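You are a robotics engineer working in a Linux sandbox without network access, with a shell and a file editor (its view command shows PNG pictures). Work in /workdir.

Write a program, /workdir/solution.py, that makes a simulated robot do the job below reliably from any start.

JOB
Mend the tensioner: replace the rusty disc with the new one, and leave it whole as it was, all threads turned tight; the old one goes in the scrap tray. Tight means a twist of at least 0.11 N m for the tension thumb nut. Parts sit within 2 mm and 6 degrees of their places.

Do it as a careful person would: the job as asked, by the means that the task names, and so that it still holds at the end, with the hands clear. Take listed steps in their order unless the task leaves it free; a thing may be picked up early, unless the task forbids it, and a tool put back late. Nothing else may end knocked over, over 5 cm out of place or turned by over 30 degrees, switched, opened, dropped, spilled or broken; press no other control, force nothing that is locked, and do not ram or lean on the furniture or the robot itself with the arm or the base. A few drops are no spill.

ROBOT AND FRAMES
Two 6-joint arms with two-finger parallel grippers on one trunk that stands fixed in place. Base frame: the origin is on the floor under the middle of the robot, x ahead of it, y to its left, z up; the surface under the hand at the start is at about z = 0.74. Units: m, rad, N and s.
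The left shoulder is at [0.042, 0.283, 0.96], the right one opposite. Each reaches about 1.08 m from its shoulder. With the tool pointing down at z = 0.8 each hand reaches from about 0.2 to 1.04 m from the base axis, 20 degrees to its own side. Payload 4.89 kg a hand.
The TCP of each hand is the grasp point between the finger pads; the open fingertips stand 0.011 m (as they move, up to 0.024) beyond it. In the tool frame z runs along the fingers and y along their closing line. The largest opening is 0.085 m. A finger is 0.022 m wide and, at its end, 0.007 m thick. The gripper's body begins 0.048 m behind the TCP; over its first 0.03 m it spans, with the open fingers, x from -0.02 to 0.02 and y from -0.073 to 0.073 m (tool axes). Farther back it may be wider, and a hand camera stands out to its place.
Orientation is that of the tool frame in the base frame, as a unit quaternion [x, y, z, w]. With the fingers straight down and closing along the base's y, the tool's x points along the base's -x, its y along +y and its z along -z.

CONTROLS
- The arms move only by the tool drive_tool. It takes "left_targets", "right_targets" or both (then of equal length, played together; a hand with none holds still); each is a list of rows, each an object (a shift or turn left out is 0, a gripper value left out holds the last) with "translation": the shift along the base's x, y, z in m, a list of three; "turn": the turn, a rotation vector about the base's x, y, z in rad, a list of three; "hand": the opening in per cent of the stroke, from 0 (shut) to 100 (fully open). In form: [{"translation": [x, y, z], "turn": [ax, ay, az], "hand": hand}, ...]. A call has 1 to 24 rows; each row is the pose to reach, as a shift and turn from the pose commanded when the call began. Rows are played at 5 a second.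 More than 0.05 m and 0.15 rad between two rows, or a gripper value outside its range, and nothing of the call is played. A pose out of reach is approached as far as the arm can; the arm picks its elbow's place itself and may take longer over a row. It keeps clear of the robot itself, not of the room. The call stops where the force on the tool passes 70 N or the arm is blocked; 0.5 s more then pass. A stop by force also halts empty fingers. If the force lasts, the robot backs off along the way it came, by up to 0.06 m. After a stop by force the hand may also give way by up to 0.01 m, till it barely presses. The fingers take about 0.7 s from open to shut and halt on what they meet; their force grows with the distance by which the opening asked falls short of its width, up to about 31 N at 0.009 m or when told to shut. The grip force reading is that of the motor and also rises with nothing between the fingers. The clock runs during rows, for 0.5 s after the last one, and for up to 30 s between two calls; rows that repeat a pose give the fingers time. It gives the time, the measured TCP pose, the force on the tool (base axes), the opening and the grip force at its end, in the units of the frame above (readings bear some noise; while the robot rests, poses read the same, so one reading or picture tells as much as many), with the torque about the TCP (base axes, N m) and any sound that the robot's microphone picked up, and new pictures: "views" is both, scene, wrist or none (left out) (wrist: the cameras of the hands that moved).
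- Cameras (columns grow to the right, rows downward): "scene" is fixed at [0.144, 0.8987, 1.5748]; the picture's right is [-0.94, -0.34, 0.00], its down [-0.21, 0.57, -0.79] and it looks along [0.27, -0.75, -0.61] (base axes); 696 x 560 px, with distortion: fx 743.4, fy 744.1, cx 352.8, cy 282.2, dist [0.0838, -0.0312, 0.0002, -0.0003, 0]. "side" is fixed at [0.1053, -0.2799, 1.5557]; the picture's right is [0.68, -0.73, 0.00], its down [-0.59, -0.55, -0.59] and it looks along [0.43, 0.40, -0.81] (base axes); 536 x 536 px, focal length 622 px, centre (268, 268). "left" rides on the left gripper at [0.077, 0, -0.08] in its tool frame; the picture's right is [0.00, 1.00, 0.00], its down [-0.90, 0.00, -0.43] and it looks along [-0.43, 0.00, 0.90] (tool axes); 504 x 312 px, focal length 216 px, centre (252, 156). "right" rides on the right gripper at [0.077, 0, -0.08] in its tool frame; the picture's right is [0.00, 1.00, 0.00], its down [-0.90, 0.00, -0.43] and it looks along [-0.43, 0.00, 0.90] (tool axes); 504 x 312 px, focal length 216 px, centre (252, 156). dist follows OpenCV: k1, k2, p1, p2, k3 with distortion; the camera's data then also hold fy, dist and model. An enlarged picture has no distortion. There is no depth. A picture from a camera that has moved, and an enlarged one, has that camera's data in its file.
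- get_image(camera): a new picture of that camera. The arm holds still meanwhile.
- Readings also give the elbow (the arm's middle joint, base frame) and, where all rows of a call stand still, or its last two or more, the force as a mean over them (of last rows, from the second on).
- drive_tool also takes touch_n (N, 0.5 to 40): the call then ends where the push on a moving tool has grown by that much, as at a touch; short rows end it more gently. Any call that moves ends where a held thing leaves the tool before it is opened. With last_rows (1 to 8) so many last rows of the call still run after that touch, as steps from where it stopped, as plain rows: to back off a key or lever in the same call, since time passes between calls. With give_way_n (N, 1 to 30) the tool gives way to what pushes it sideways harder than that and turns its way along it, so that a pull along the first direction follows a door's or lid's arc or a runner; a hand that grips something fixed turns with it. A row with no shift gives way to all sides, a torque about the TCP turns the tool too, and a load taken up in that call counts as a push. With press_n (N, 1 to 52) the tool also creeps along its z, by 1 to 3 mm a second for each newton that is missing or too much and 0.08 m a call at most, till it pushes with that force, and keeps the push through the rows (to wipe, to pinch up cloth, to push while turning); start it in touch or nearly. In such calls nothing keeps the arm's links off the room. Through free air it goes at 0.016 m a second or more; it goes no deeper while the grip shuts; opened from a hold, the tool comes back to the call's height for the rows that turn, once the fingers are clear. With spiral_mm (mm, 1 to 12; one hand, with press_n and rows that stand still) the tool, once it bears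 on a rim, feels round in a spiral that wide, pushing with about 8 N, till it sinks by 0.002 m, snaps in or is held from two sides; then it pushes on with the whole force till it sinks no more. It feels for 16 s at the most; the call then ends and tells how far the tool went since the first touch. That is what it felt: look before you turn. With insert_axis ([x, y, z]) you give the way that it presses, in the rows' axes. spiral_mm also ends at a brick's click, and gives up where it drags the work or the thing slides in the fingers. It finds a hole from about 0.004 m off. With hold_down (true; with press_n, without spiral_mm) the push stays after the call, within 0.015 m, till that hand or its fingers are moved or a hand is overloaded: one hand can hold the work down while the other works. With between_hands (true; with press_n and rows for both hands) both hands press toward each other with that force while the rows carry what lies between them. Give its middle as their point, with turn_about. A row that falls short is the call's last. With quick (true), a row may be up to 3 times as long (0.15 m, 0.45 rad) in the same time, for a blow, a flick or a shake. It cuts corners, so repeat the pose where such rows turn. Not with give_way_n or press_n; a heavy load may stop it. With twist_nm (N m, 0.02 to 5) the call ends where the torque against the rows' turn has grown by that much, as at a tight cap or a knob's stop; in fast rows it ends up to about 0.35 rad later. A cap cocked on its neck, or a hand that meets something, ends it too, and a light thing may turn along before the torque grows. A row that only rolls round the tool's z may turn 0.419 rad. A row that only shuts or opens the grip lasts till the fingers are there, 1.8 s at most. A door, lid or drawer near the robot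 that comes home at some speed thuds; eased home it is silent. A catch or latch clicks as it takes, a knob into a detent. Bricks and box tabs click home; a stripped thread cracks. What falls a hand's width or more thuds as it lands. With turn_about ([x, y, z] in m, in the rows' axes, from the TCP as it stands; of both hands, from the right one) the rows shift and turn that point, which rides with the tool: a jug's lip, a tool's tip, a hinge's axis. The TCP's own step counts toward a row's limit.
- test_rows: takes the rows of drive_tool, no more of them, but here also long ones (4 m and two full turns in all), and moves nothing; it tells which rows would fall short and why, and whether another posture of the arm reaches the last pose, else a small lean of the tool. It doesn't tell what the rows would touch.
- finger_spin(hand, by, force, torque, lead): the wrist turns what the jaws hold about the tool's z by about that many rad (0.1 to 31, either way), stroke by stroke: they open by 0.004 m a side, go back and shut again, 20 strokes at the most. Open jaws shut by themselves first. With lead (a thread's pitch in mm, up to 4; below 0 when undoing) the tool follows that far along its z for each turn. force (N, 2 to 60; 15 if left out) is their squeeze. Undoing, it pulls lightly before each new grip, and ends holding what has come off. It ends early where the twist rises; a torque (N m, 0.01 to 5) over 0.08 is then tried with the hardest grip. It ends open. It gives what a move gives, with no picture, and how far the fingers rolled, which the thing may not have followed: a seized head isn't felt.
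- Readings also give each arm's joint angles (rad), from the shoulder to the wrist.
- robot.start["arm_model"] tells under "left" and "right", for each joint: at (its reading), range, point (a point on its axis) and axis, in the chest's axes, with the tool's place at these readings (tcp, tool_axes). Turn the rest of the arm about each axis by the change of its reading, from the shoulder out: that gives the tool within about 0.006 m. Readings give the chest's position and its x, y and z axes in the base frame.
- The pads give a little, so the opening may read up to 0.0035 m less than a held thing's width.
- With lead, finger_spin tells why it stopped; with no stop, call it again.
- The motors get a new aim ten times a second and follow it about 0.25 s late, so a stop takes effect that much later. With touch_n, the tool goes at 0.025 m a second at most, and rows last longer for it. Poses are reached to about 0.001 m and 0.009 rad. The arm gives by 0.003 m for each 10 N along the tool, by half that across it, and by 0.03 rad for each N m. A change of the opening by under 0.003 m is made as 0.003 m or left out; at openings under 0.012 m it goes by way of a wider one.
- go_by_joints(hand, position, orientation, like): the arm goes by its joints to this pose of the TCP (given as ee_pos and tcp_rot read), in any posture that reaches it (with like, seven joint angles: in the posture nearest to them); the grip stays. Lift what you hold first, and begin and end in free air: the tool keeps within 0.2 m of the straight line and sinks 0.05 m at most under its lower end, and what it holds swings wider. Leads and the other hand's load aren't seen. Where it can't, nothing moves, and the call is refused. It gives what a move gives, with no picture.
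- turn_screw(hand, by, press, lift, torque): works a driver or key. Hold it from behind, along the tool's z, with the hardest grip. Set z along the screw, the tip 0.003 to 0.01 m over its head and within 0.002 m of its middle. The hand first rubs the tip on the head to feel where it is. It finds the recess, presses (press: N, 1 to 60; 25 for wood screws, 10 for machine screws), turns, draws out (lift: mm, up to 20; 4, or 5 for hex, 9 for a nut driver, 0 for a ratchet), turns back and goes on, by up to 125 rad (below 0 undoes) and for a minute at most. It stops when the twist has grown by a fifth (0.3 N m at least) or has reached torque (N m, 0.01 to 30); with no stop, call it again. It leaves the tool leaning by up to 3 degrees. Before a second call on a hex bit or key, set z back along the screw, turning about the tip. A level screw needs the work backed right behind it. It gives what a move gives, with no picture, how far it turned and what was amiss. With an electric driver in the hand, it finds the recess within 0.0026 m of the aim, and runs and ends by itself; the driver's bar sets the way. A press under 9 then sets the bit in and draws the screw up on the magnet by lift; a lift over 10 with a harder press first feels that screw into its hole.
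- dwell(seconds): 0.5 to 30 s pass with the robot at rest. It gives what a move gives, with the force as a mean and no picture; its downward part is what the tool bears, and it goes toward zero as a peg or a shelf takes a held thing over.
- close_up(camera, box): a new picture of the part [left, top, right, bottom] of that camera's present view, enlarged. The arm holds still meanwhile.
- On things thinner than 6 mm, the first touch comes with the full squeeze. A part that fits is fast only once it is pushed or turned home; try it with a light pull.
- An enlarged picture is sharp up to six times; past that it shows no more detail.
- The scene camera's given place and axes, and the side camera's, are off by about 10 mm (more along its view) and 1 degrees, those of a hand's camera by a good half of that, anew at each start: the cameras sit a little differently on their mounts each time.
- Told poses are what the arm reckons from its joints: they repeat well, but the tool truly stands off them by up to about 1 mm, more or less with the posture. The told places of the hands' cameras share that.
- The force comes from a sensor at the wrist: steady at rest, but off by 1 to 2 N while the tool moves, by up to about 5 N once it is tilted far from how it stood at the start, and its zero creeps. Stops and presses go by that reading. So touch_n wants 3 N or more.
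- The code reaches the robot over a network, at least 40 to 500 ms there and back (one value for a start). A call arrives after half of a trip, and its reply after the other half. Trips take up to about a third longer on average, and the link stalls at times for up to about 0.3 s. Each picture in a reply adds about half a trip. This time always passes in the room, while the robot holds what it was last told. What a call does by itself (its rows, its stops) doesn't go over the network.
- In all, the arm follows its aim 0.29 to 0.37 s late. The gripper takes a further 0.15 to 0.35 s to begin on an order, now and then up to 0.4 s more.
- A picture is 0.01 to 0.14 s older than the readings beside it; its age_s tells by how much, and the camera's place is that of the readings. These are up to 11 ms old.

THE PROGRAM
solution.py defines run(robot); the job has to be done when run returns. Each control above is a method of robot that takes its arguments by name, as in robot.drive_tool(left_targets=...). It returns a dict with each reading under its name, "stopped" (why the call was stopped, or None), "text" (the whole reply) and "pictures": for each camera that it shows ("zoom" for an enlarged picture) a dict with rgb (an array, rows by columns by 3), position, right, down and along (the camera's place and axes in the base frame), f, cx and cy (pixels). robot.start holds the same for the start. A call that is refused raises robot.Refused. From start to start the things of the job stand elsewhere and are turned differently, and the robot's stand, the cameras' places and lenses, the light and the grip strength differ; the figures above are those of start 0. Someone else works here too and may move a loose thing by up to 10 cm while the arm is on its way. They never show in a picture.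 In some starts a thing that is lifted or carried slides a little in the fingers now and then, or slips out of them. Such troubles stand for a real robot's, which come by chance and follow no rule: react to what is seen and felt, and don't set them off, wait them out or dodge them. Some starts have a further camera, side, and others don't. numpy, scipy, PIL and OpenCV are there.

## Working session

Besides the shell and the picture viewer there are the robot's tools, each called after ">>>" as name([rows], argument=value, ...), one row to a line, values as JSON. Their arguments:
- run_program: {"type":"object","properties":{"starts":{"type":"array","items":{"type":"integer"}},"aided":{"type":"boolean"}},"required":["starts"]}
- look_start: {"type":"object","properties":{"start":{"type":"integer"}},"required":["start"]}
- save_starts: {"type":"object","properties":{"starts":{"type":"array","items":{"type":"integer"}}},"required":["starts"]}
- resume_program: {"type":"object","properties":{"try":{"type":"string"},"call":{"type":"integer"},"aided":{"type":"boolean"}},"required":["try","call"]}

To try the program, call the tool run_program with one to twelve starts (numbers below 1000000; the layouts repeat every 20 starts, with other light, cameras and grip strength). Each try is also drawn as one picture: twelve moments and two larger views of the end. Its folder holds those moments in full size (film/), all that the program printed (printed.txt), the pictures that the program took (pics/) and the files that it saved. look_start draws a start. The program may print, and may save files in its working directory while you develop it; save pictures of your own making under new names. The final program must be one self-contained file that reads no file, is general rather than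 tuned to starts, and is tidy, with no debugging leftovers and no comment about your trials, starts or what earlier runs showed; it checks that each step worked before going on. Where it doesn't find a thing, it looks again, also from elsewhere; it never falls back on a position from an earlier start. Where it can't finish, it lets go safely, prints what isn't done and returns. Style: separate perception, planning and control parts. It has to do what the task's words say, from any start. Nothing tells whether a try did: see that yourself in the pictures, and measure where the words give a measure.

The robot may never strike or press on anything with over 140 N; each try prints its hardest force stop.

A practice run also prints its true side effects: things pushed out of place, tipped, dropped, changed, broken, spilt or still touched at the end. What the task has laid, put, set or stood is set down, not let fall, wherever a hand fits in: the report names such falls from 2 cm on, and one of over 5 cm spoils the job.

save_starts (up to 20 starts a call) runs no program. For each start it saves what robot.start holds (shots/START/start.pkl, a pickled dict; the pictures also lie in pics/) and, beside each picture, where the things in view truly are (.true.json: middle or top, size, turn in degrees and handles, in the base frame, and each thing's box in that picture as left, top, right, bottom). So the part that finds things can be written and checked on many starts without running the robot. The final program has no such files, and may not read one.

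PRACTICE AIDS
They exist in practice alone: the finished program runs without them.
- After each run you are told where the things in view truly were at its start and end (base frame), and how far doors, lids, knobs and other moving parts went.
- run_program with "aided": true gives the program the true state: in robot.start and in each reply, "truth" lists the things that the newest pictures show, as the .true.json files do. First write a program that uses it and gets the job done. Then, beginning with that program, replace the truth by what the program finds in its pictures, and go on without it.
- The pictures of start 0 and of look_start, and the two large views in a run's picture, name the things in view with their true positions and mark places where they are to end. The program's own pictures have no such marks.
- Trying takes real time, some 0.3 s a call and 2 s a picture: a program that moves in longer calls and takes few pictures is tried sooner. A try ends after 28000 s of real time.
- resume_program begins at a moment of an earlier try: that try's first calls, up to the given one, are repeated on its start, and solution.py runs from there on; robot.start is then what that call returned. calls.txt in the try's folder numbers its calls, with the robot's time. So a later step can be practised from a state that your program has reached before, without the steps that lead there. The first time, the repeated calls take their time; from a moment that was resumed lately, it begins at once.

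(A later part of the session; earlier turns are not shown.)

>>> run_program(starts=[200,201,202,203,204,205,206,207,208,209,210,211])

```text
start 200: the program ran to its end; ended at 475 s after 254 calls; force stops 0; side effects: none; picture: runs/029_start200/film.png
truly, at the start (base frame, m): disc middle [0.458, 0.129, 0.764], turned -110.0 degrees; disc middle [0.565, 0.014, 0.783], turned -90.0 degrees; release washer middle [0.565, 0.014, 0.788], turned -90.0 degrees; tension spring middle [0.565, 0.014, 0.8], turned -90.0 degrees; disc middle [0.565, -0.054, 0.778], turned -90.0 degrees; disc middle [0.565, -0.054, 0.783], turned -90.0 degrees; release washer middle [0.565, -0.054, 0.788], turned -90.0 degrees; tension spring middle [0.565, -0.054, 0.8], turned -90.0 degrees; tension thumb nut middle [0.565, 0.014, 0.816], turned -90.0 degrees; tension thumb nut middle [0.565, -0.054, 0.816], turned -90.0 degrees; rusty disc middle [0.565, 0.014, 0.778], turned -90.0 degrees; scrap tray top [0.442, -0.093, 0.744], turned 179.0 degrees; die spring middle [0.605, -0.365, 0.762], turned -90.0 degrees; eyelet anvil middle [0.51, -0.335, 0.76], turned -90.0 degrees; die spring middle [0.605, -0.43, 0.762], turned -90.0 degrees; hook anvil middle [0.51, -0.375, 0.76], turned -90.0 degrees
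truly, at the end (base frame, m): disc middle [0.565, 0.014, 0.778], turned -135.0 degrees; disc middle [0.564, 0.014, 0.783], turned -91.0 degrees; release washer middle [0.564, 0.014, 0.788], turned -90.0 degrees; tension spring middle [0.564, 0.014, 0.8], turned -90.0 degrees; disc middle [0.565, -0.054, 0.778], turned -90.0 degrees; disc middle [0.565, -0.054, 0.783], turned -90.0 degrees; release washer middle [0.565, -0.054, 0.788], turned -90.0 degrees; tension spring middle [0.565, -0.054, 0.8], turned -90.0 degrees; tension thumb nut middle [0.565, 0.014, 0.816], turned 3.0 degrees; tension thumb nut middle [0.565, -0.054, 0.816], turned -90.0 degrees; rusty disc middle [0.442, -0.093, 0.746], turned -75.0 degrees; scrap tray top [0.442, -0.093, 0.744], turned 179.0 degrees; peg block middle [0.496, 0.163, 0.755], turned -110.0 degrees; eyelet anvil middle [0.51, -0.455, 0.76], turned -90.0 degrees; scrap tray middle [0.442, -0.093, 0.751], turned 179.0 degrees; eyelet anvil middle [0.51, -0.415, 0.76], turned -90.0 degrees
The tensioner is mended and the rusty disc lies in the scrap tray.

start 201: the program ran to its end; ended at 480 s after 254 calls; force stops 0; side effects: none; picture: runs/029_start201/film.png
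truly, at the start (base frame, m): disc middle [0.452, 0.133, 0.764], turned -91.0 degrees; disc middle [0.565, 0.014, 0.783], turned -90.0 degrees; release washer middle [0.565, 0.014, 0.788], turned -90.0 degrees; tension spring middle [0.565, 0.014, 0.8], turned -90.0 degrees; disc middle [0.565, -0.054, 0.778], turned -90.0 degrees; disc middle [0.565, -0.054, 0.783], turned -90.0 degrees; release washer middle [0.565, -0.054, 0.788], turned -90.0 degrees; tension spring middle [0.565, -0.054, 0.8], turned -90.0 degrees; tension thumb nut middle [0.565, 0.014, 0.816], turned -90.0 degrees; tension thumb nut middle [0.565, -0.054, 0.816], turned -90.0 degrees; rusty disc middle [0.565, 0.014, 0.778], turned -90.0 degrees; scrap tray top [0.448, -0.09, 0.744], turned -83.0 degrees; peg block middle [0.477, 0.177, 0.755], turned -91.0 degrees; eyelet anvil middle [0.51, -0.335, 0.76], turned -90.0 degrees; scrap tray middle [0.448, -0.09, 0.751], turned -83.0 degrees; hook anvil middle [0.51, -0.375, 0.76], turned -90.0 degrees
truly, at the end (base frame, m): disc middle [0.565, 0.013, 0.778], turned -134.0 degrees; disc middle [0.564, 0.014, 0.783], turned -90.0 degrees; release washer middle [0.564, 0.014, 0.788], turned -90.0 degrees; tension spring middle [0.565, 0.014, 0.8], turned -91.0 degrees; disc middle [0.565, -0.054, 0.778], turned -90.0 degrees; disc middle [0.565, -0.054, 0.783], turned -90.0 degrees; release washer middle [0.565, -0.054, 0.788], turned -90.0 degrees; tension spring middle [0.565, -0.054, 0.8], turned -90.0 degrees; tension thumb nut middle [0.565, 0.014, 0.816], turned 2.0 degrees; tension thumb nut middle [0.565, -0.054, 0.816], turned -90.0 degrees; rusty disc middle [0.448, -0.09, 0.746], turned -90.0 degrees; scrap tray top [0.448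, -0.09, 0.744], turned -83.0 degrees; peg block middle [0.477, 0.177, 0.755], turned -91.0 degrees; eyelet anvil middle [0.51, -0.455, 0.76], turned -90.0 degrees; scrap tray middle [0.448, -0.09, 0.751], turned -83.0 degrees; eyelet anvil middle [0.51, -0.415, 0.76], turned -90.0 degrees
The tensioner is mended and the rusty disc lies in the scrap tray.

start 202: the program ran to its end; ended at 492 s after 256 calls; force stops 0; side effects: none; picture: runs/029_start202/film.png
truly, at the start (base frame, m): disc middle [0.562, 0.223, 0.764], turned -95.0 degrees; disc middle [0.565, 0.064, 0.783], turned -90.0 degrees; release washer middle [0.565, 0.064, 0.788], turned -90.0 degrees; tension spring middle [0.565, 0.064, 0.8], turned -90.0 degrees; disc middle [0.565, -0.004, 0.778], turned -90.0 degrees; disc middle [0.565, -0.004, 0.783], turned -90.0 degrees; release washer middle [0.565, -0.004, 0.788], turned -90.0 degrees; tension spring middle [0.565, -0.004, 0.8], turned -90.0 degrees; tension thumb nut middle [0.565, 0.064, 0.816], turned -90.0 degrees; tension thumb nut middle [0.565, -0.004, 0.816], turned -90.0 degrees; rusty disc middle [0.565, 0.064, 0.778], turned -90.0 degrees; scrap tray top [0.599, -0.136, 0.744], turned -129.0 degrees; scrap tray middle [0.599, -0.136, 0.751], turned -129.0 degrees; die spring middle [0.605, -0.315, 0.762], turned -90.0 degrees; eyelet anvil middle [0.51, -0.285, 0.76], turned -90.0 degrees; hook anvil middle [0.51, -0.325, 0.76], turned -90.0 degrees
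truly, at the end (base frame, m): disc middle [0.566, 0.064, 0.778], turned -134.0 degrees; disc middle [0.565, 0.064, 0.783], turned -90.0 degrees; release washer middle [0.565, 0.064, 0.788], turned -109.0 degrees; tension spring middle [0.565, 0.064, 0.8], turned -90.0 degrees; disc middle [0.565, -0.004, 0.778], turned -90.0 degrees; disc middle [0.565, -0.004, 0.783], turned -90.0 degrees; release washer middle [0.565, -0.004, 0.788], turned -90.0 degrees; tension spring middle [0.565, -0.004, 0.8], turned -90.0 degrees; tension thumb nut middle [0.565, 0.064, 0.816], turned 5.0 degrees; tension thumb nut middle [0.565, -0.004, 0.816], turned -90.0 degrees; rusty disc middle [0.599, -0.135, 0.746], turned -90.0 degrees; scrap tray top [0.599, -0.136, 0.744], turned -129.0 degrees; eyelet anvil middle [0.51, -0.405, 0.76], turned -90.0 degrees; eyelet anvil middle [0.51, -0.365, 0.76], turned -90.0 degrees; hook anvil middle [0.51, -0.325, 0.76], turned -90.0 degrees; scrap tray middle [0.599, -0.136, 0.751], turned -129.0 degrees
The tensioner is mended and the rusty disc lies in the scrap tray.

start 203: the program ran to its end; ended at 505 s after 255 calls; force stops 0; side effects: none; picture: runs/029_start203/film.png
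truly, at the start (base frame, m): disc middle [0.513, 0.164, 0.764], turned -90.0 degrees; disc middle [0.565, 0.014, 0.783], turned -90.0 degrees; release washer middle [0.565, 0.014, 0.788], turned -90.0 degrees; tension spring middle [0.565, 0.014, 0.8], turned -90.0 degrees; disc middle [0.565, -0.054, 0.778], turned -90.0 degrees; disc middle [0.565, -0.054, 0.783], turned -90.0 degrees; release washer middle [0.565, -0.054, 0.788], turned -90.0 degrees; tension spring middle [0.565, -0.054, 0.8], turned -90.0 degrees; tension thumb nut middle [0.565, 0.014, 0.816], turned -90.0 degrees; tension thumb nut middle [0.565, -0.054, 0.816], turned -90.0 degrees; rusty disc middle [0.565, 0.014, 0.778], turned -90.0 degrees; scrap tray top [0.536, -0.223, 0.744], turned -75.0 degrees; die spring middle [0.605, -0.365, 0.762], turned -90.0 degrees; peg block middle [0.537, 0.209, 0.755], turned -90.0 degrees; die spring middle [0.605, -0.43, 0.762], turned -90.0 degrees; eyelet anvil middle [0.51, -0.335, 0.76], turned -90.0 degrees
truly, at the end (base frame, m): disc middle [0.565, 0.014, 0.778], turned -45.0 degrees; disc middle [0.565, 0.014, 0.783], turned -90.0 degrees; release washer middle [0.565, 0.014, 0.788], turned -91.0 degrees; tension spring middle [0.565, 0.014, 0.8], turned -90.0 degrees; disc middle [0.565, -0.054, 0.778], turned -90.0 degrees; disc middle [0.565, -0.054, 0.783], turned -90.0 degrees; release washer middle [0.565, -0.054, 0.788], turned -90.0 degrees; tension spring middle [0.565, -0.054, 0.8], turned -90.0 degrees; tension thumb nut middle [0.565, 0.014, 0.816], turned -1.0 degrees; tension thumb nut middle [0.565, -0.054, 0.816], turned -90.0 degrees; rusty disc middle [0.538, -0.222, 0.746], turned -89.0 degrees; scrap tray top [0.536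, -0.223, 0.744], turned -75.0 degrees; eyelet anvil middle [0.51, -0.455, 0.76], turned -90.0 degrees; eyelet anvil middle [0.51, -0.415, 0.76], turned -90.0 degrees; peg block middle [0.537, 0.209, 0.755], turned -90.0 degrees; hook anvil middle [0.51, -0.375, 0.76], turned -90.0 degrees
The tensioner is mended and the rusty disc lies in the scrap tray.

start 204: the program ran to its end; ended at 448 s after 254 calls; force stops 0; side effects: none; picture: runs/029_start204/film.png
truly, at the start (base frame, m): disc middle [0.474, 0.185, 0.764], turned -73.0 degrees; disc middle [0.565, 0.064, 0.783], turned -90.0 degrees; release washer middle [0.565, 0.064, 0.788], turned -90.0 degrees; tension spring middle [0.565, 0.064, 0.8], turned -90.0 degrees; disc middle [0.565, -0.004, 0.778], turned -90.0 degrees; disc middle [0.565, -0.004, 0.783], turned -90.0 degrees; release washer middle [0.565, -0.004, 0.788], turned -90.0 degrees; tension spring middle [0.565, -0.004, 0.8], turned -90.0 degrees; tension thumb nut middle [0.565, 0.064, 0.816], turned -90.0 degrees; tension thumb nut middle [0.565, -0.004, 0.816], turned -90.0 degrees; rusty disc middle [0.565, 0.064, 0.778], turned -90.0 degrees; scrap tray top [0.448, -0.032, 0.744], turned -77.0 degrees; die spring middle [0.605, -0.315, 0.762], turned -90.0 degrees; eyelet anvil middle [0.51, -0.285, 0.76], turned -90.0 degrees; hook anvil middle [0.51, -0.325, 0.76], turned -90.0 degrees; die spring middle [0.605, -0.38, 0.762], turned -90.0 degrees
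truly, at the end (base frame, m): disc middle [0.565, 0.064, 0.778], turned -33.0 degrees; disc middle [0.565, 0.064, 0.783], turned -103.0 degrees; release washer middle [0.565, 0.064, 0.788], turned -71.0 degrees; tension spring middle [0.564, 0.064, 0.8], turned -90.0 degrees; disc middle [0.565, -0.004, 0.778], turned -90.0 degrees; disc middle [0.565, -0.004, 0.783], turned -90.0 degrees; release washer middle [0.565, -0.004, 0.788], turned -90.0 degrees; tension spring middle [0.565, -0.004, 0.8], turned -90.0 degrees; tension thumb nut middle [0.565, 0.064, 0.816], turned 7.0 degrees; tension thumb nut middle [0.565, -0.004, 0.816], turned -90.0 degrees; rusty disc middle [0.45, -0.033, 0.746], turned -89.0 degrees; scrap tray top [0.448, -0.032, 0.744], turned -77.0 degrees; scrap tray middle [0.448, -0.032, 0.751], turned -77.0 degrees; eyelet anvil middle [0.51, -0.405, 0.76], turned -90.0 degrees; leaflet middle [0.758, 0.123, 0.873], turned -90.0 degrees; eyelet anvil middle [0.51, -0.365, 0.76], turned -90.0 degrees
The tensioner is mended and the rusty disc lies in the scrap tray.

start 205: the program ran to its end; ended at 459 s after 254 calls; force stops 0; side effects: none; picture: runs/029_start205/film.png
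truly, at the start (base frame, m): disc middle [0.416, 0.202, 0.764], turned -116.0 degrees; disc middle [0.565, 0.064, 0.783], turned -90.0 degrees; release washer middle [0.565, 0.064, 0.788], turned -90.0 degrees; tension spring middle [0.565, 0.064, 0.8], turned -90.0 degrees; disc middle [0.565, -0.004, 0.778], turned -90.0 degrees; disc middle [0.565, -0.004, 0.783], turned -90.0 degrees; release washer middle [0.565, -0.004, 0.788], turned -90.0 degrees; tension spring middle [0.565, -0.004, 0.8], turned -90.0 degrees; tension thumb nut middle [0.565, 0.064, 0.816], turned -90.0 degrees; tension thumb nut middle [0.565, -0.004, 0.816], turned -90.0 degrees; rusty disc middle [0.565, 0.064, 0.778], turned -90.0 degrees; scrap tray top [0.554, -0.149, 0.744], turned -55.0 degrees; scrap tray middle [0.554, -0.149, 0.751], turned -55.0 degrees; eyelet anvil middle [0.51, -0.285, 0.76], turned -90.0 degrees; die spring middle [0.605, -0.315, 0.762], turned -90.0 degrees; peg block middle [0.457, 0.232, 0.755], turned -116.0 degrees
truly, at the end (base frame, m): disc middle [0.565, 0.064, 0.778], turned -135.0 degrees; disc middle [0.565, 0.064, 0.783], turned -89.0 degrees; release washer middle [0.565, 0.063, 0.788], turned -90.0 degrees; tension spring middle [0.565, 0.064, 0.8], turned -72.0 degrees; disc middle [0.565, -0.004, 0.778], turned -90.0 degrees; disc middle [0.565, -0.004, 0.783], turned -90.0 degrees; release washer middle [0.565, -0.004, 0.788], turned -90.0 degrees; tension spring middle [0.565, -0.004, 0.8], turned -90.0 degrees; tension thumb nut middle [0.565, 0.064, 0.816], turned 6.0 degrees; tension thumb nut middle [0.565, -0.004, 0.816], turned -90.0 degrees; rusty disc middle [0.555, -0.15, 0.746], turned -90.0 degrees; scrap tray top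 [0.554, -0.149, 0.744], turned -55.0 degrees; eyelet anvil middle [0.51, -0.405, 0.76], turned -90.0 degrees; peg block middle [0.457, 0.232, 0.755], turned -116.0 degrees; eyelet anvil middle [0.51, -0.365, 0.76], turned -90.0 degrees; scrap tray middle [0.554, -0.149, 0.751], turned -55.0 degrees
The tensioner is mended and the rusty disc lies in the scrap tray.

start 206: the program ran to its end; ended at 490 s after 254 calls; force stops 0; side effects: none; picture: runs/029_start206/film.png
truly, at the start (base frame, m): disc middle [0.441, 0.159, 0.764], turned -105.0 degrees; disc middle [0.565, 0.064, 0.783], turned -90.0 degrees; release washer middle [0.565, 0.064, 0.788], turned -90.0 degrees; tension spring middle [0.565, 0.064, 0.8], turned -90.0 degrees; disc middle [0.565, -0.004, 0.778], turned -90.0 degrees; disc middle [0.565, -0.004, 0.783], turned -90.0 degrees; release washer middle [0.565, -0.004, 0.788], turned -90.0 degrees; tension spring middle [0.565, -0.004, 0.8], turned -90.0 degrees; tension thumb nut middle [0.565, 0.064, 0.816], turned -90.0 degrees; tension thumb nut middle [0.565, -0.004, 0.816], turned -90.0 degrees; rusty disc middle [0.565, 0.064, 0.778], turned -90.0 degrees; scrap tray top [0.471, -0.16, 0.744], turned -57.0 degrees; eyelet anvil middle [0.51, -0.285, 0.76], turned -90.0 degrees; peg block middle [0.475, 0.196, 0.755], turned -105.0 degrees; hook anvil middle [0.51, -0.325, 0.76], turned -90.0 degrees; die spring middle [0.605, -0.315, 0.762], turned -90.0 degrees
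truly, at the end (base frame, m): disc middle [0.565, 0.063, 0.778], turned -136.0 degrees; disc middle [0.565, 0.064, 0.783], turned -89.0 degrees; release washer middle [0.564, 0.064, 0.788], turned -90.0 degrees; tension spring middle [0.564, 0.064, 0.8], turned -90.0 degrees; disc middle [0.565, -0.004, 0.778], turned -90.0 degrees; disc middle [0.565, -0.004, 0.783], turned -90.0 degrees; release washer middle [0.565, -0.004, 0.788], turned -90.0 degrees; tension spring middle [0.565, -0.004, 0.8], turned -90.0 degrees; tension thumb nut middle [0.565, 0.064, 0.816], turned 6.0 degrees; tension thumb nut middle [0.565, -0.004, 0.816], turned -90.0 degrees; rusty disc middle [0.472, -0.161, 0.746], turned -90.0 degrees; scrap tray top [0.471, -0.16, 0.744], turned -57.0 degrees; peg block middle [0.475, 0.196, 0.755], turned -105.0 degrees; eyelet anvil middle [0.51, -0.405, 0.76], turned -90.0 degrees; eyelet anvil middle [0.51, -0.365, 0.76], turned -90.0 degrees; scrap tray middle [0.471, -0.16, 0.751], turned -57.0 degrees
The tensioner is mended and the rusty disc lies in the scrap tray.

start 207: the program ran to its end; ended at 518 s after 254 calls; force stops 0; side effects: none; picture: runs/029_start207/film.png
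truly, at the start (base frame, m): disc middle [0.532, 0.139, 0.764], turned -94.0 degrees; disc middle [0.565, 0.014, 0.783], turned -90.0 degrees; release washer middle [0.565, 0.014, 0.788], turned -90.0 degrees; tension spring middle [0.565, 0.014, 0.8], turned -90.0 degrees; disc middle [0.565, -0.054, 0.778], turned -90.0 degrees; disc middle [0.565, -0.054, 0.783], turned -90.0 degrees; release washer middle [0.565, -0.054, 0.788], turned -90.0 degrees; tension spring middle [0.565, -0.054, 0.8], turned -90.0 degrees; tension thumb nut middle [0.565, 0.014, 0.816], turned -90.0 degrees; tension thumb nut middle [0.565, -0.054, 0.816], turned -90.0 degrees; rusty disc middle [0.565, 0.014, 0.778], turned -90.0 degrees; scrap tray top [0.596, -0.182, 0.744], turned -77.0 degrees; scrap tray middle [0.596, -0.182, 0.751], turned -77.0 degrees; die spring middle [0.605, -0.365, 0.762], turned -90.0 degrees; peg block middle [0.559, 0.182, 0.755], turned -94.0 degrees; eyelet anvil middle [0.51, -0.335, 0.76], turned -90.0 degrees
truly, at the end (base frame, m): disc middle [0.565, 0.014, 0.778], turned -135.0 degrees; disc middle [0.565, 0.014, 0.783], turned -90.0 degrees; release washer middle [0.565, 0.014, 0.788], turned -91.0 degrees; tension spring middle [0.565, 0.014, 0.8], turned -91.0 degrees; disc middle [0.565, -0.054, 0.778], turned -90.0 degrees; disc middle [0.565, -0.054, 0.783], turned -90.0 degrees; release washer middle [0.565, -0.054, 0.788], turned -90.0 degrees; tension spring middle [0.565, -0.054, 0.8], turned -90.0 degrees; tension thumb nut middle [0.565, 0.014, 0.816], turned 2.0 degrees; tension thumb nut middle [0.565, -0.054, 0.816], turned -90.0 degrees; rusty disc middle [0.597, -0.183, 0.746], turned -90.0 degrees; scrap tray top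 [0.596, -0.182, 0.744], turned -77.0 degrees; eyelet anvil middle [0.51, -0.455, 0.76], turned -90.0 degrees; eyelet anvil middle [0.51, -0.415, 0.76], turned -90.0 degrees; peg block middle [0.559, 0.182, 0.755], turned -94.0 degrees; hook anvil middle [0.51, -0.375, 0.76], turned -90.0 degrees
The tensioner is mended and the rusty disc lies in the scrap tray.

start 208: the program ran to its end; ended at 471 s after 255 calls; force stops 0; side effects: none; picture: runs/029_start208/film.png
truly, at the start (base frame, m): disc middle [0.523, 0.211, 0.764], turned -102.0 degrees; disc middle [0.565, 0.064, 0.783], turned -90.0 degrees; release washer middle [0.565, 0.064, 0.788], turned -90.0 degrees; tension spring middle [0.565, 0.064, 0.8], turned -90.0 degrees; disc middle [0.565, -0.004, 0.778], turned -90.0 degrees; disc middle [0.565, -0.004, 0.783], turned -90.0 degrees; release washer middle [0.565, -0.004, 0.788], turned -90.0 degrees; tension spring middle [0.565, -0.004, 0.8], turned -90.0 degrees; tension thumb nut middle [0.565, 0.064, 0.816], turned -90.0 degrees; tension thumb nut middle [0.565, -0.004, 0.816], turned -90.0 degrees; rusty disc middle [0.565, 0.064, 0.778], turned -90.0 degrees; scrap tray top [0.596, -0.167, 0.744], turned -82.0 degrees; eyelet anvil middle [0.51, -0.285, 0.76], turned -90.0 degrees; peg block middle [0.556, 0.249, 0.755], turned -102.0 degrees; hook anvil middle [0.51, -0.325, 0.76], turned -90.0 degrees; scrap tray middle [0.596, -0.167, 0.751], turned -82.0 degrees
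truly, at the end (base frame, m): disc middle [0.565, 0.064, 0.778], turned -136.0 degrees; disc middle [0.565, 0.064, 0.783], turned -90.0 degrees; release washer middle [0.565, 0.063, 0.788], turned -86.0 degrees; tension spring middle [0.564, 0.064, 0.8], turned -90.0 degrees; disc middle [0.565, -0.004, 0.778], turned -90.0 degrees; disc middle [0.565, -0.004, 0.783], turned -90.0 degrees; release washer middle [0.565, -0.004, 0.788], turned -90.0 degrees; tension spring middle [0.565, -0.004, 0.8], turned -90.0 degrees; tension thumb nut middle [0.565, 0.064, 0.816], turned 8.0 degrees; tension thumb nut middle [0.565, -0.004, 0.816], turned -90.0 degrees; rusty disc middle [0.596, -0.168, 0.746], turned -90.0 degrees; scrap tray top [0.596, -0.167, 0.744], turned -82.0 degrees; eyelet anvil middle [0.51, -0.405, 0.76], turned -90.0 degrees; eyelet anvil middle [0.51, -0.365, 0.76], turned -90.0 degrees; peg block middle [0.556, 0.249, 0.755], turned -102.0 degrees; hook anvil middle [0.51, -0.325, 0.76], turned -90.0 degrees
The tensioner is mended and the rusty disc lies in the scrap tray.

start 209: the program ran to its end; ended at 470 s after 254 calls; force stops 0; side effects: none; picture: runs/029_start209/film.png
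truly, at the start (base frame, m): disc middle [0.458, 0.164, 0.764], turned -61.0 degrees; disc middle [0.565, 0.064, 0.783], turned -90.0 degrees; release washer middle [0.565, 0.064, 0.788], turned -90.0 degrees; tension spring middle [0.565, 0.064, 0.8], turned -90.0 degrees; disc middle [0.565, -0.004, 0.778], turned -90.0 degrees; disc middle [0.565, -0.004, 0.783], turned -90.0 degrees; release washer middle [0.565, -0.004, 0.788], turned -90.0 degrees; tension spring middle [0.565, -0.004, 0.8], turned -90.0 degrees; tension thumb nut middle [0.565, 0.064, 0.816], turned -90.0 degrees; tension thumb nut middle [0.565, -0.004, 0.816], turned -90.0 degrees; rusty disc middle [0.565, 0.064, 0.778], turned -90.0 degrees; scrap tray top [0.542, -0.161, 0.744], turned -86.0 degrees; peg block middle [0.458, 0.215, 0.755], turned -61.0 degrees; scrap tray middle [0.542, -0.161, 0.751], turned -86.0 degrees; eyelet anvil middle [0.51, -0.285, 0.76], turned -90.0 degrees; hook anvil middle [0.51, -0.325, 0.76], turned -90.0 degrees
truly, at the end (base frame, m): disc middle [0.565, 0.064, 0.778], turned -45.0 degrees; disc middle [0.564, 0.064, 0.783], turned -90.0 degrees; release washer middle [0.565, 0.064, 0.788], turned -91.0 degrees; tension spring middle [0.564, 0.064, 0.8], turned -90.0 degrees; disc middle [0.565, -0.004, 0.778], turned -90.0 degrees; disc middle [0.565, -0.004, 0.783], turned -90.0 degrees; release washer middle [0.565, -0.004, 0.788], turned -90.0 degrees; tension spring middle [0.565, -0.004, 0.8], turned -90.0 degrees; tension thumb nut middle [0.565, 0.064, 0.816], turned 5.0 degrees; tension thumb nut middle [0.565, -0.004, 0.816], turned -90.0 degrees; rusty disc middle [0.543, -0.162, 0.746], turned -90.0 degrees; scrap tray top [0.543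, -0.161, 0.744], turned -86.0 degrees; eyelet anvil middle [0.51, -0.405, 0.76], turned -90.0 degrees; peg block middle [0.458, 0.215, 0.755], turned -61.0 degrees; eyelet anvil middle [0.51, -0.365, 0.76], turned -90.0 degrees; hook anvil middle [0.51, -0.325, 0.76], turned -90.0 degrees
The tensioner is mended and the rusty disc lies in the scrap tray.

start 210: the program ran to its end; ended at 511 s after 254 calls; force stops 0; side effects: none; picture: runs/029_start210/film.png
truly, at the start (base frame, m): disc middle [0.634, 0.199, 0.764], turned -56.0 degrees; disc middle [0.565, 0.064, 0.783], turned -90.0 degrees; release washer middle [0.565, 0.064, 0.788], turned -90.0 degrees; tension spring middle [0.565, 0.064, 0.8], turned -90.0 degrees; disc middle [0.565, -0.004, 0.778], turned -90.0 degrees; disc middle [0.565, -0.004, 0.783], turned -90.0 degrees; release washer middle [0.565, -0.004, 0.788], turned -90.0 degrees; tension spring middle [0.565, -0.004, 0.8], turned -90.0 degrees; tension thumb nut middle [0.565, 0.064, 0.816], turned -90.0 degrees; tension thumb nut middle [0.565, -0.004, 0.816], turned -90.0 degrees; rusty disc middle [0.565, 0.064, 0.778], turned -90.0 degrees; scrap tray top [0.42, -0.026, 0.744], turned 36.0 degrees; eyelet anvil middle [0.51, -0.285, 0.76], turned -90.0 degrees; hook anvil middle [0.51, -0.325, 0.76], turned -90.0 degrees; die spring middle [0.605, -0.315, 0.762], turned -90.0 degrees; peg block middle [0.629, 0.249, 0.755], turned -56.0 degrees
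truly, at the end (base frame, m): disc middle [0.565, 0.063, 0.778], turned -45.0 degrees; disc middle [0.565, 0.064, 0.783], turned -90.0 degrees; release washer middle [0.565, 0.064, 0.788], turned -89.0 degrees; tension spring middle [0.565, 0.064, 0.8], turned -90.0 degrees; disc middle [0.565, -0.004, 0.778], turned -90.0 degrees; disc middle [0.565, -0.004, 0.783], turned -90.0 degrees; release washer middle [0.565, -0.004, 0.788], turned -90.0 degrees; tension spring middle [0.565, -0.004, 0.8], turned -90.0 degrees; tension thumb nut middle [0.565, 0.064, 0.816], turned 2.0 degrees; tension thumb nut middle [0.565, -0.004, 0.816], turned -90.0 degrees; rusty disc middle [0.42, -0.026, 0.746], turned -90.0 degrees; scrap tray top [0.42, -0.026, 0.744], turned 36.0 degrees; scrap tray middle [0.42, -0.026, 0.751], turned 36.0 degrees; eyelet anvil middle [0.51, -0.405, 0.76], turned -90.0 degrees; eyelet anvil middle [0.51, -0.365, 0.76], turned -90.0 degrees; hook anvil middle [0.51, -0.325, 0.76], turned -90.0 degrees
The tensioner is mended and the rusty disc lies in the scrap tray.

start 211: the program ran to its end; ended at 557 s after 254 calls; force stops 0; side effects: none; picture: runs/029_start211/film.png
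truly, at the start (base frame, m): disc middle [0.496, 0.188, 0.764], turned -106.0 degrees; disc middle [0.565, 0.064, 0.783], turned -90.0 degrees; release washer middle [0.565, 0.064, 0.788], turned -90.0 degrees; tension spring middle [0.565, 0.064, 0.8], turned -90.0 degrees; disc middle [0.565, -0.004, 0.778], turned -90.0 degrees; disc middle [0.565, -0.004, 0.783], turned -90.0 degrees; release washer middle [0.565, -0.004, 0.788], turned -90.0 degrees; tension spring middle [0.565, -0.004, 0.8], turned -90.0 degrees; tension thumb nut middle [0.565, 0.064, 0.816], turned -90.0 degrees; tension thumb nut middle [0.565, -0.004, 0.816], turned -90.0 degrees; rusty disc middle [0.565, 0.064, 0.778], turned -90.0 degrees; scrap tray top [0.532, -0.155, 0.744], turned 132.0 degrees; die spring middle [0.605, -0.315, 0.762], turned -90.0 degrees; die spring middle [0.605, -0.38, 0.762], turned -90.0 degrees; eyelet anvil middle [0.51, -0.285, 0.76], turned -90.0 degrees; hook anvil middle [0.51, -0.325, 0.76], turned -90.0 degrees
truly, at the end (base frame, m): disc middle [0.565, 0.064, 0.778], turned -136.0 degrees; disc middle [0.565, 0.064, 0.783], turned -90.0 degrees; release washer middle [0.564, 0.064, 0.788], turned -73.0 degrees; tension spring middle [0.564, 0.064, 0.8], turned -90.0 degrees; disc middle [0.565, -0.004, 0.778], turned -90.0 degrees; disc middle [0.565, -0.004, 0.783], turned -90.0 degrees; release washer middle [0.565, -0.004, 0.788], turned -90.0 degrees; tension spring middle [0.565, -0.004, 0.8], turned -90.0 degrees; tension thumb nut middle [0.565, 0.064, 0.816], turned 7.0 degrees; tension thumb nut middle [0.565, -0.004, 0.816], turned -90.0 degrees; rusty disc middle [0.532, -0.156, 0.746], turned -90.0 degrees; scrap tray top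 [0.532, -0.155, 0.744], turned 132.0 degrees; eyelet anvil middle [0.51, -0.405, 0.76], turned -90.0 degrees; peg block middle [0.532, 0.225, 0.755], turned -106.0 degrees; eyelet anvil middle [0.51, -0.365, 0.76], turned -90.0 degrees; scrap tray middle [0.532, -0.155, 0.751], turned 132.0 degrees
The tensioner is mended and the rusty disc lies in the scrap tray.
```

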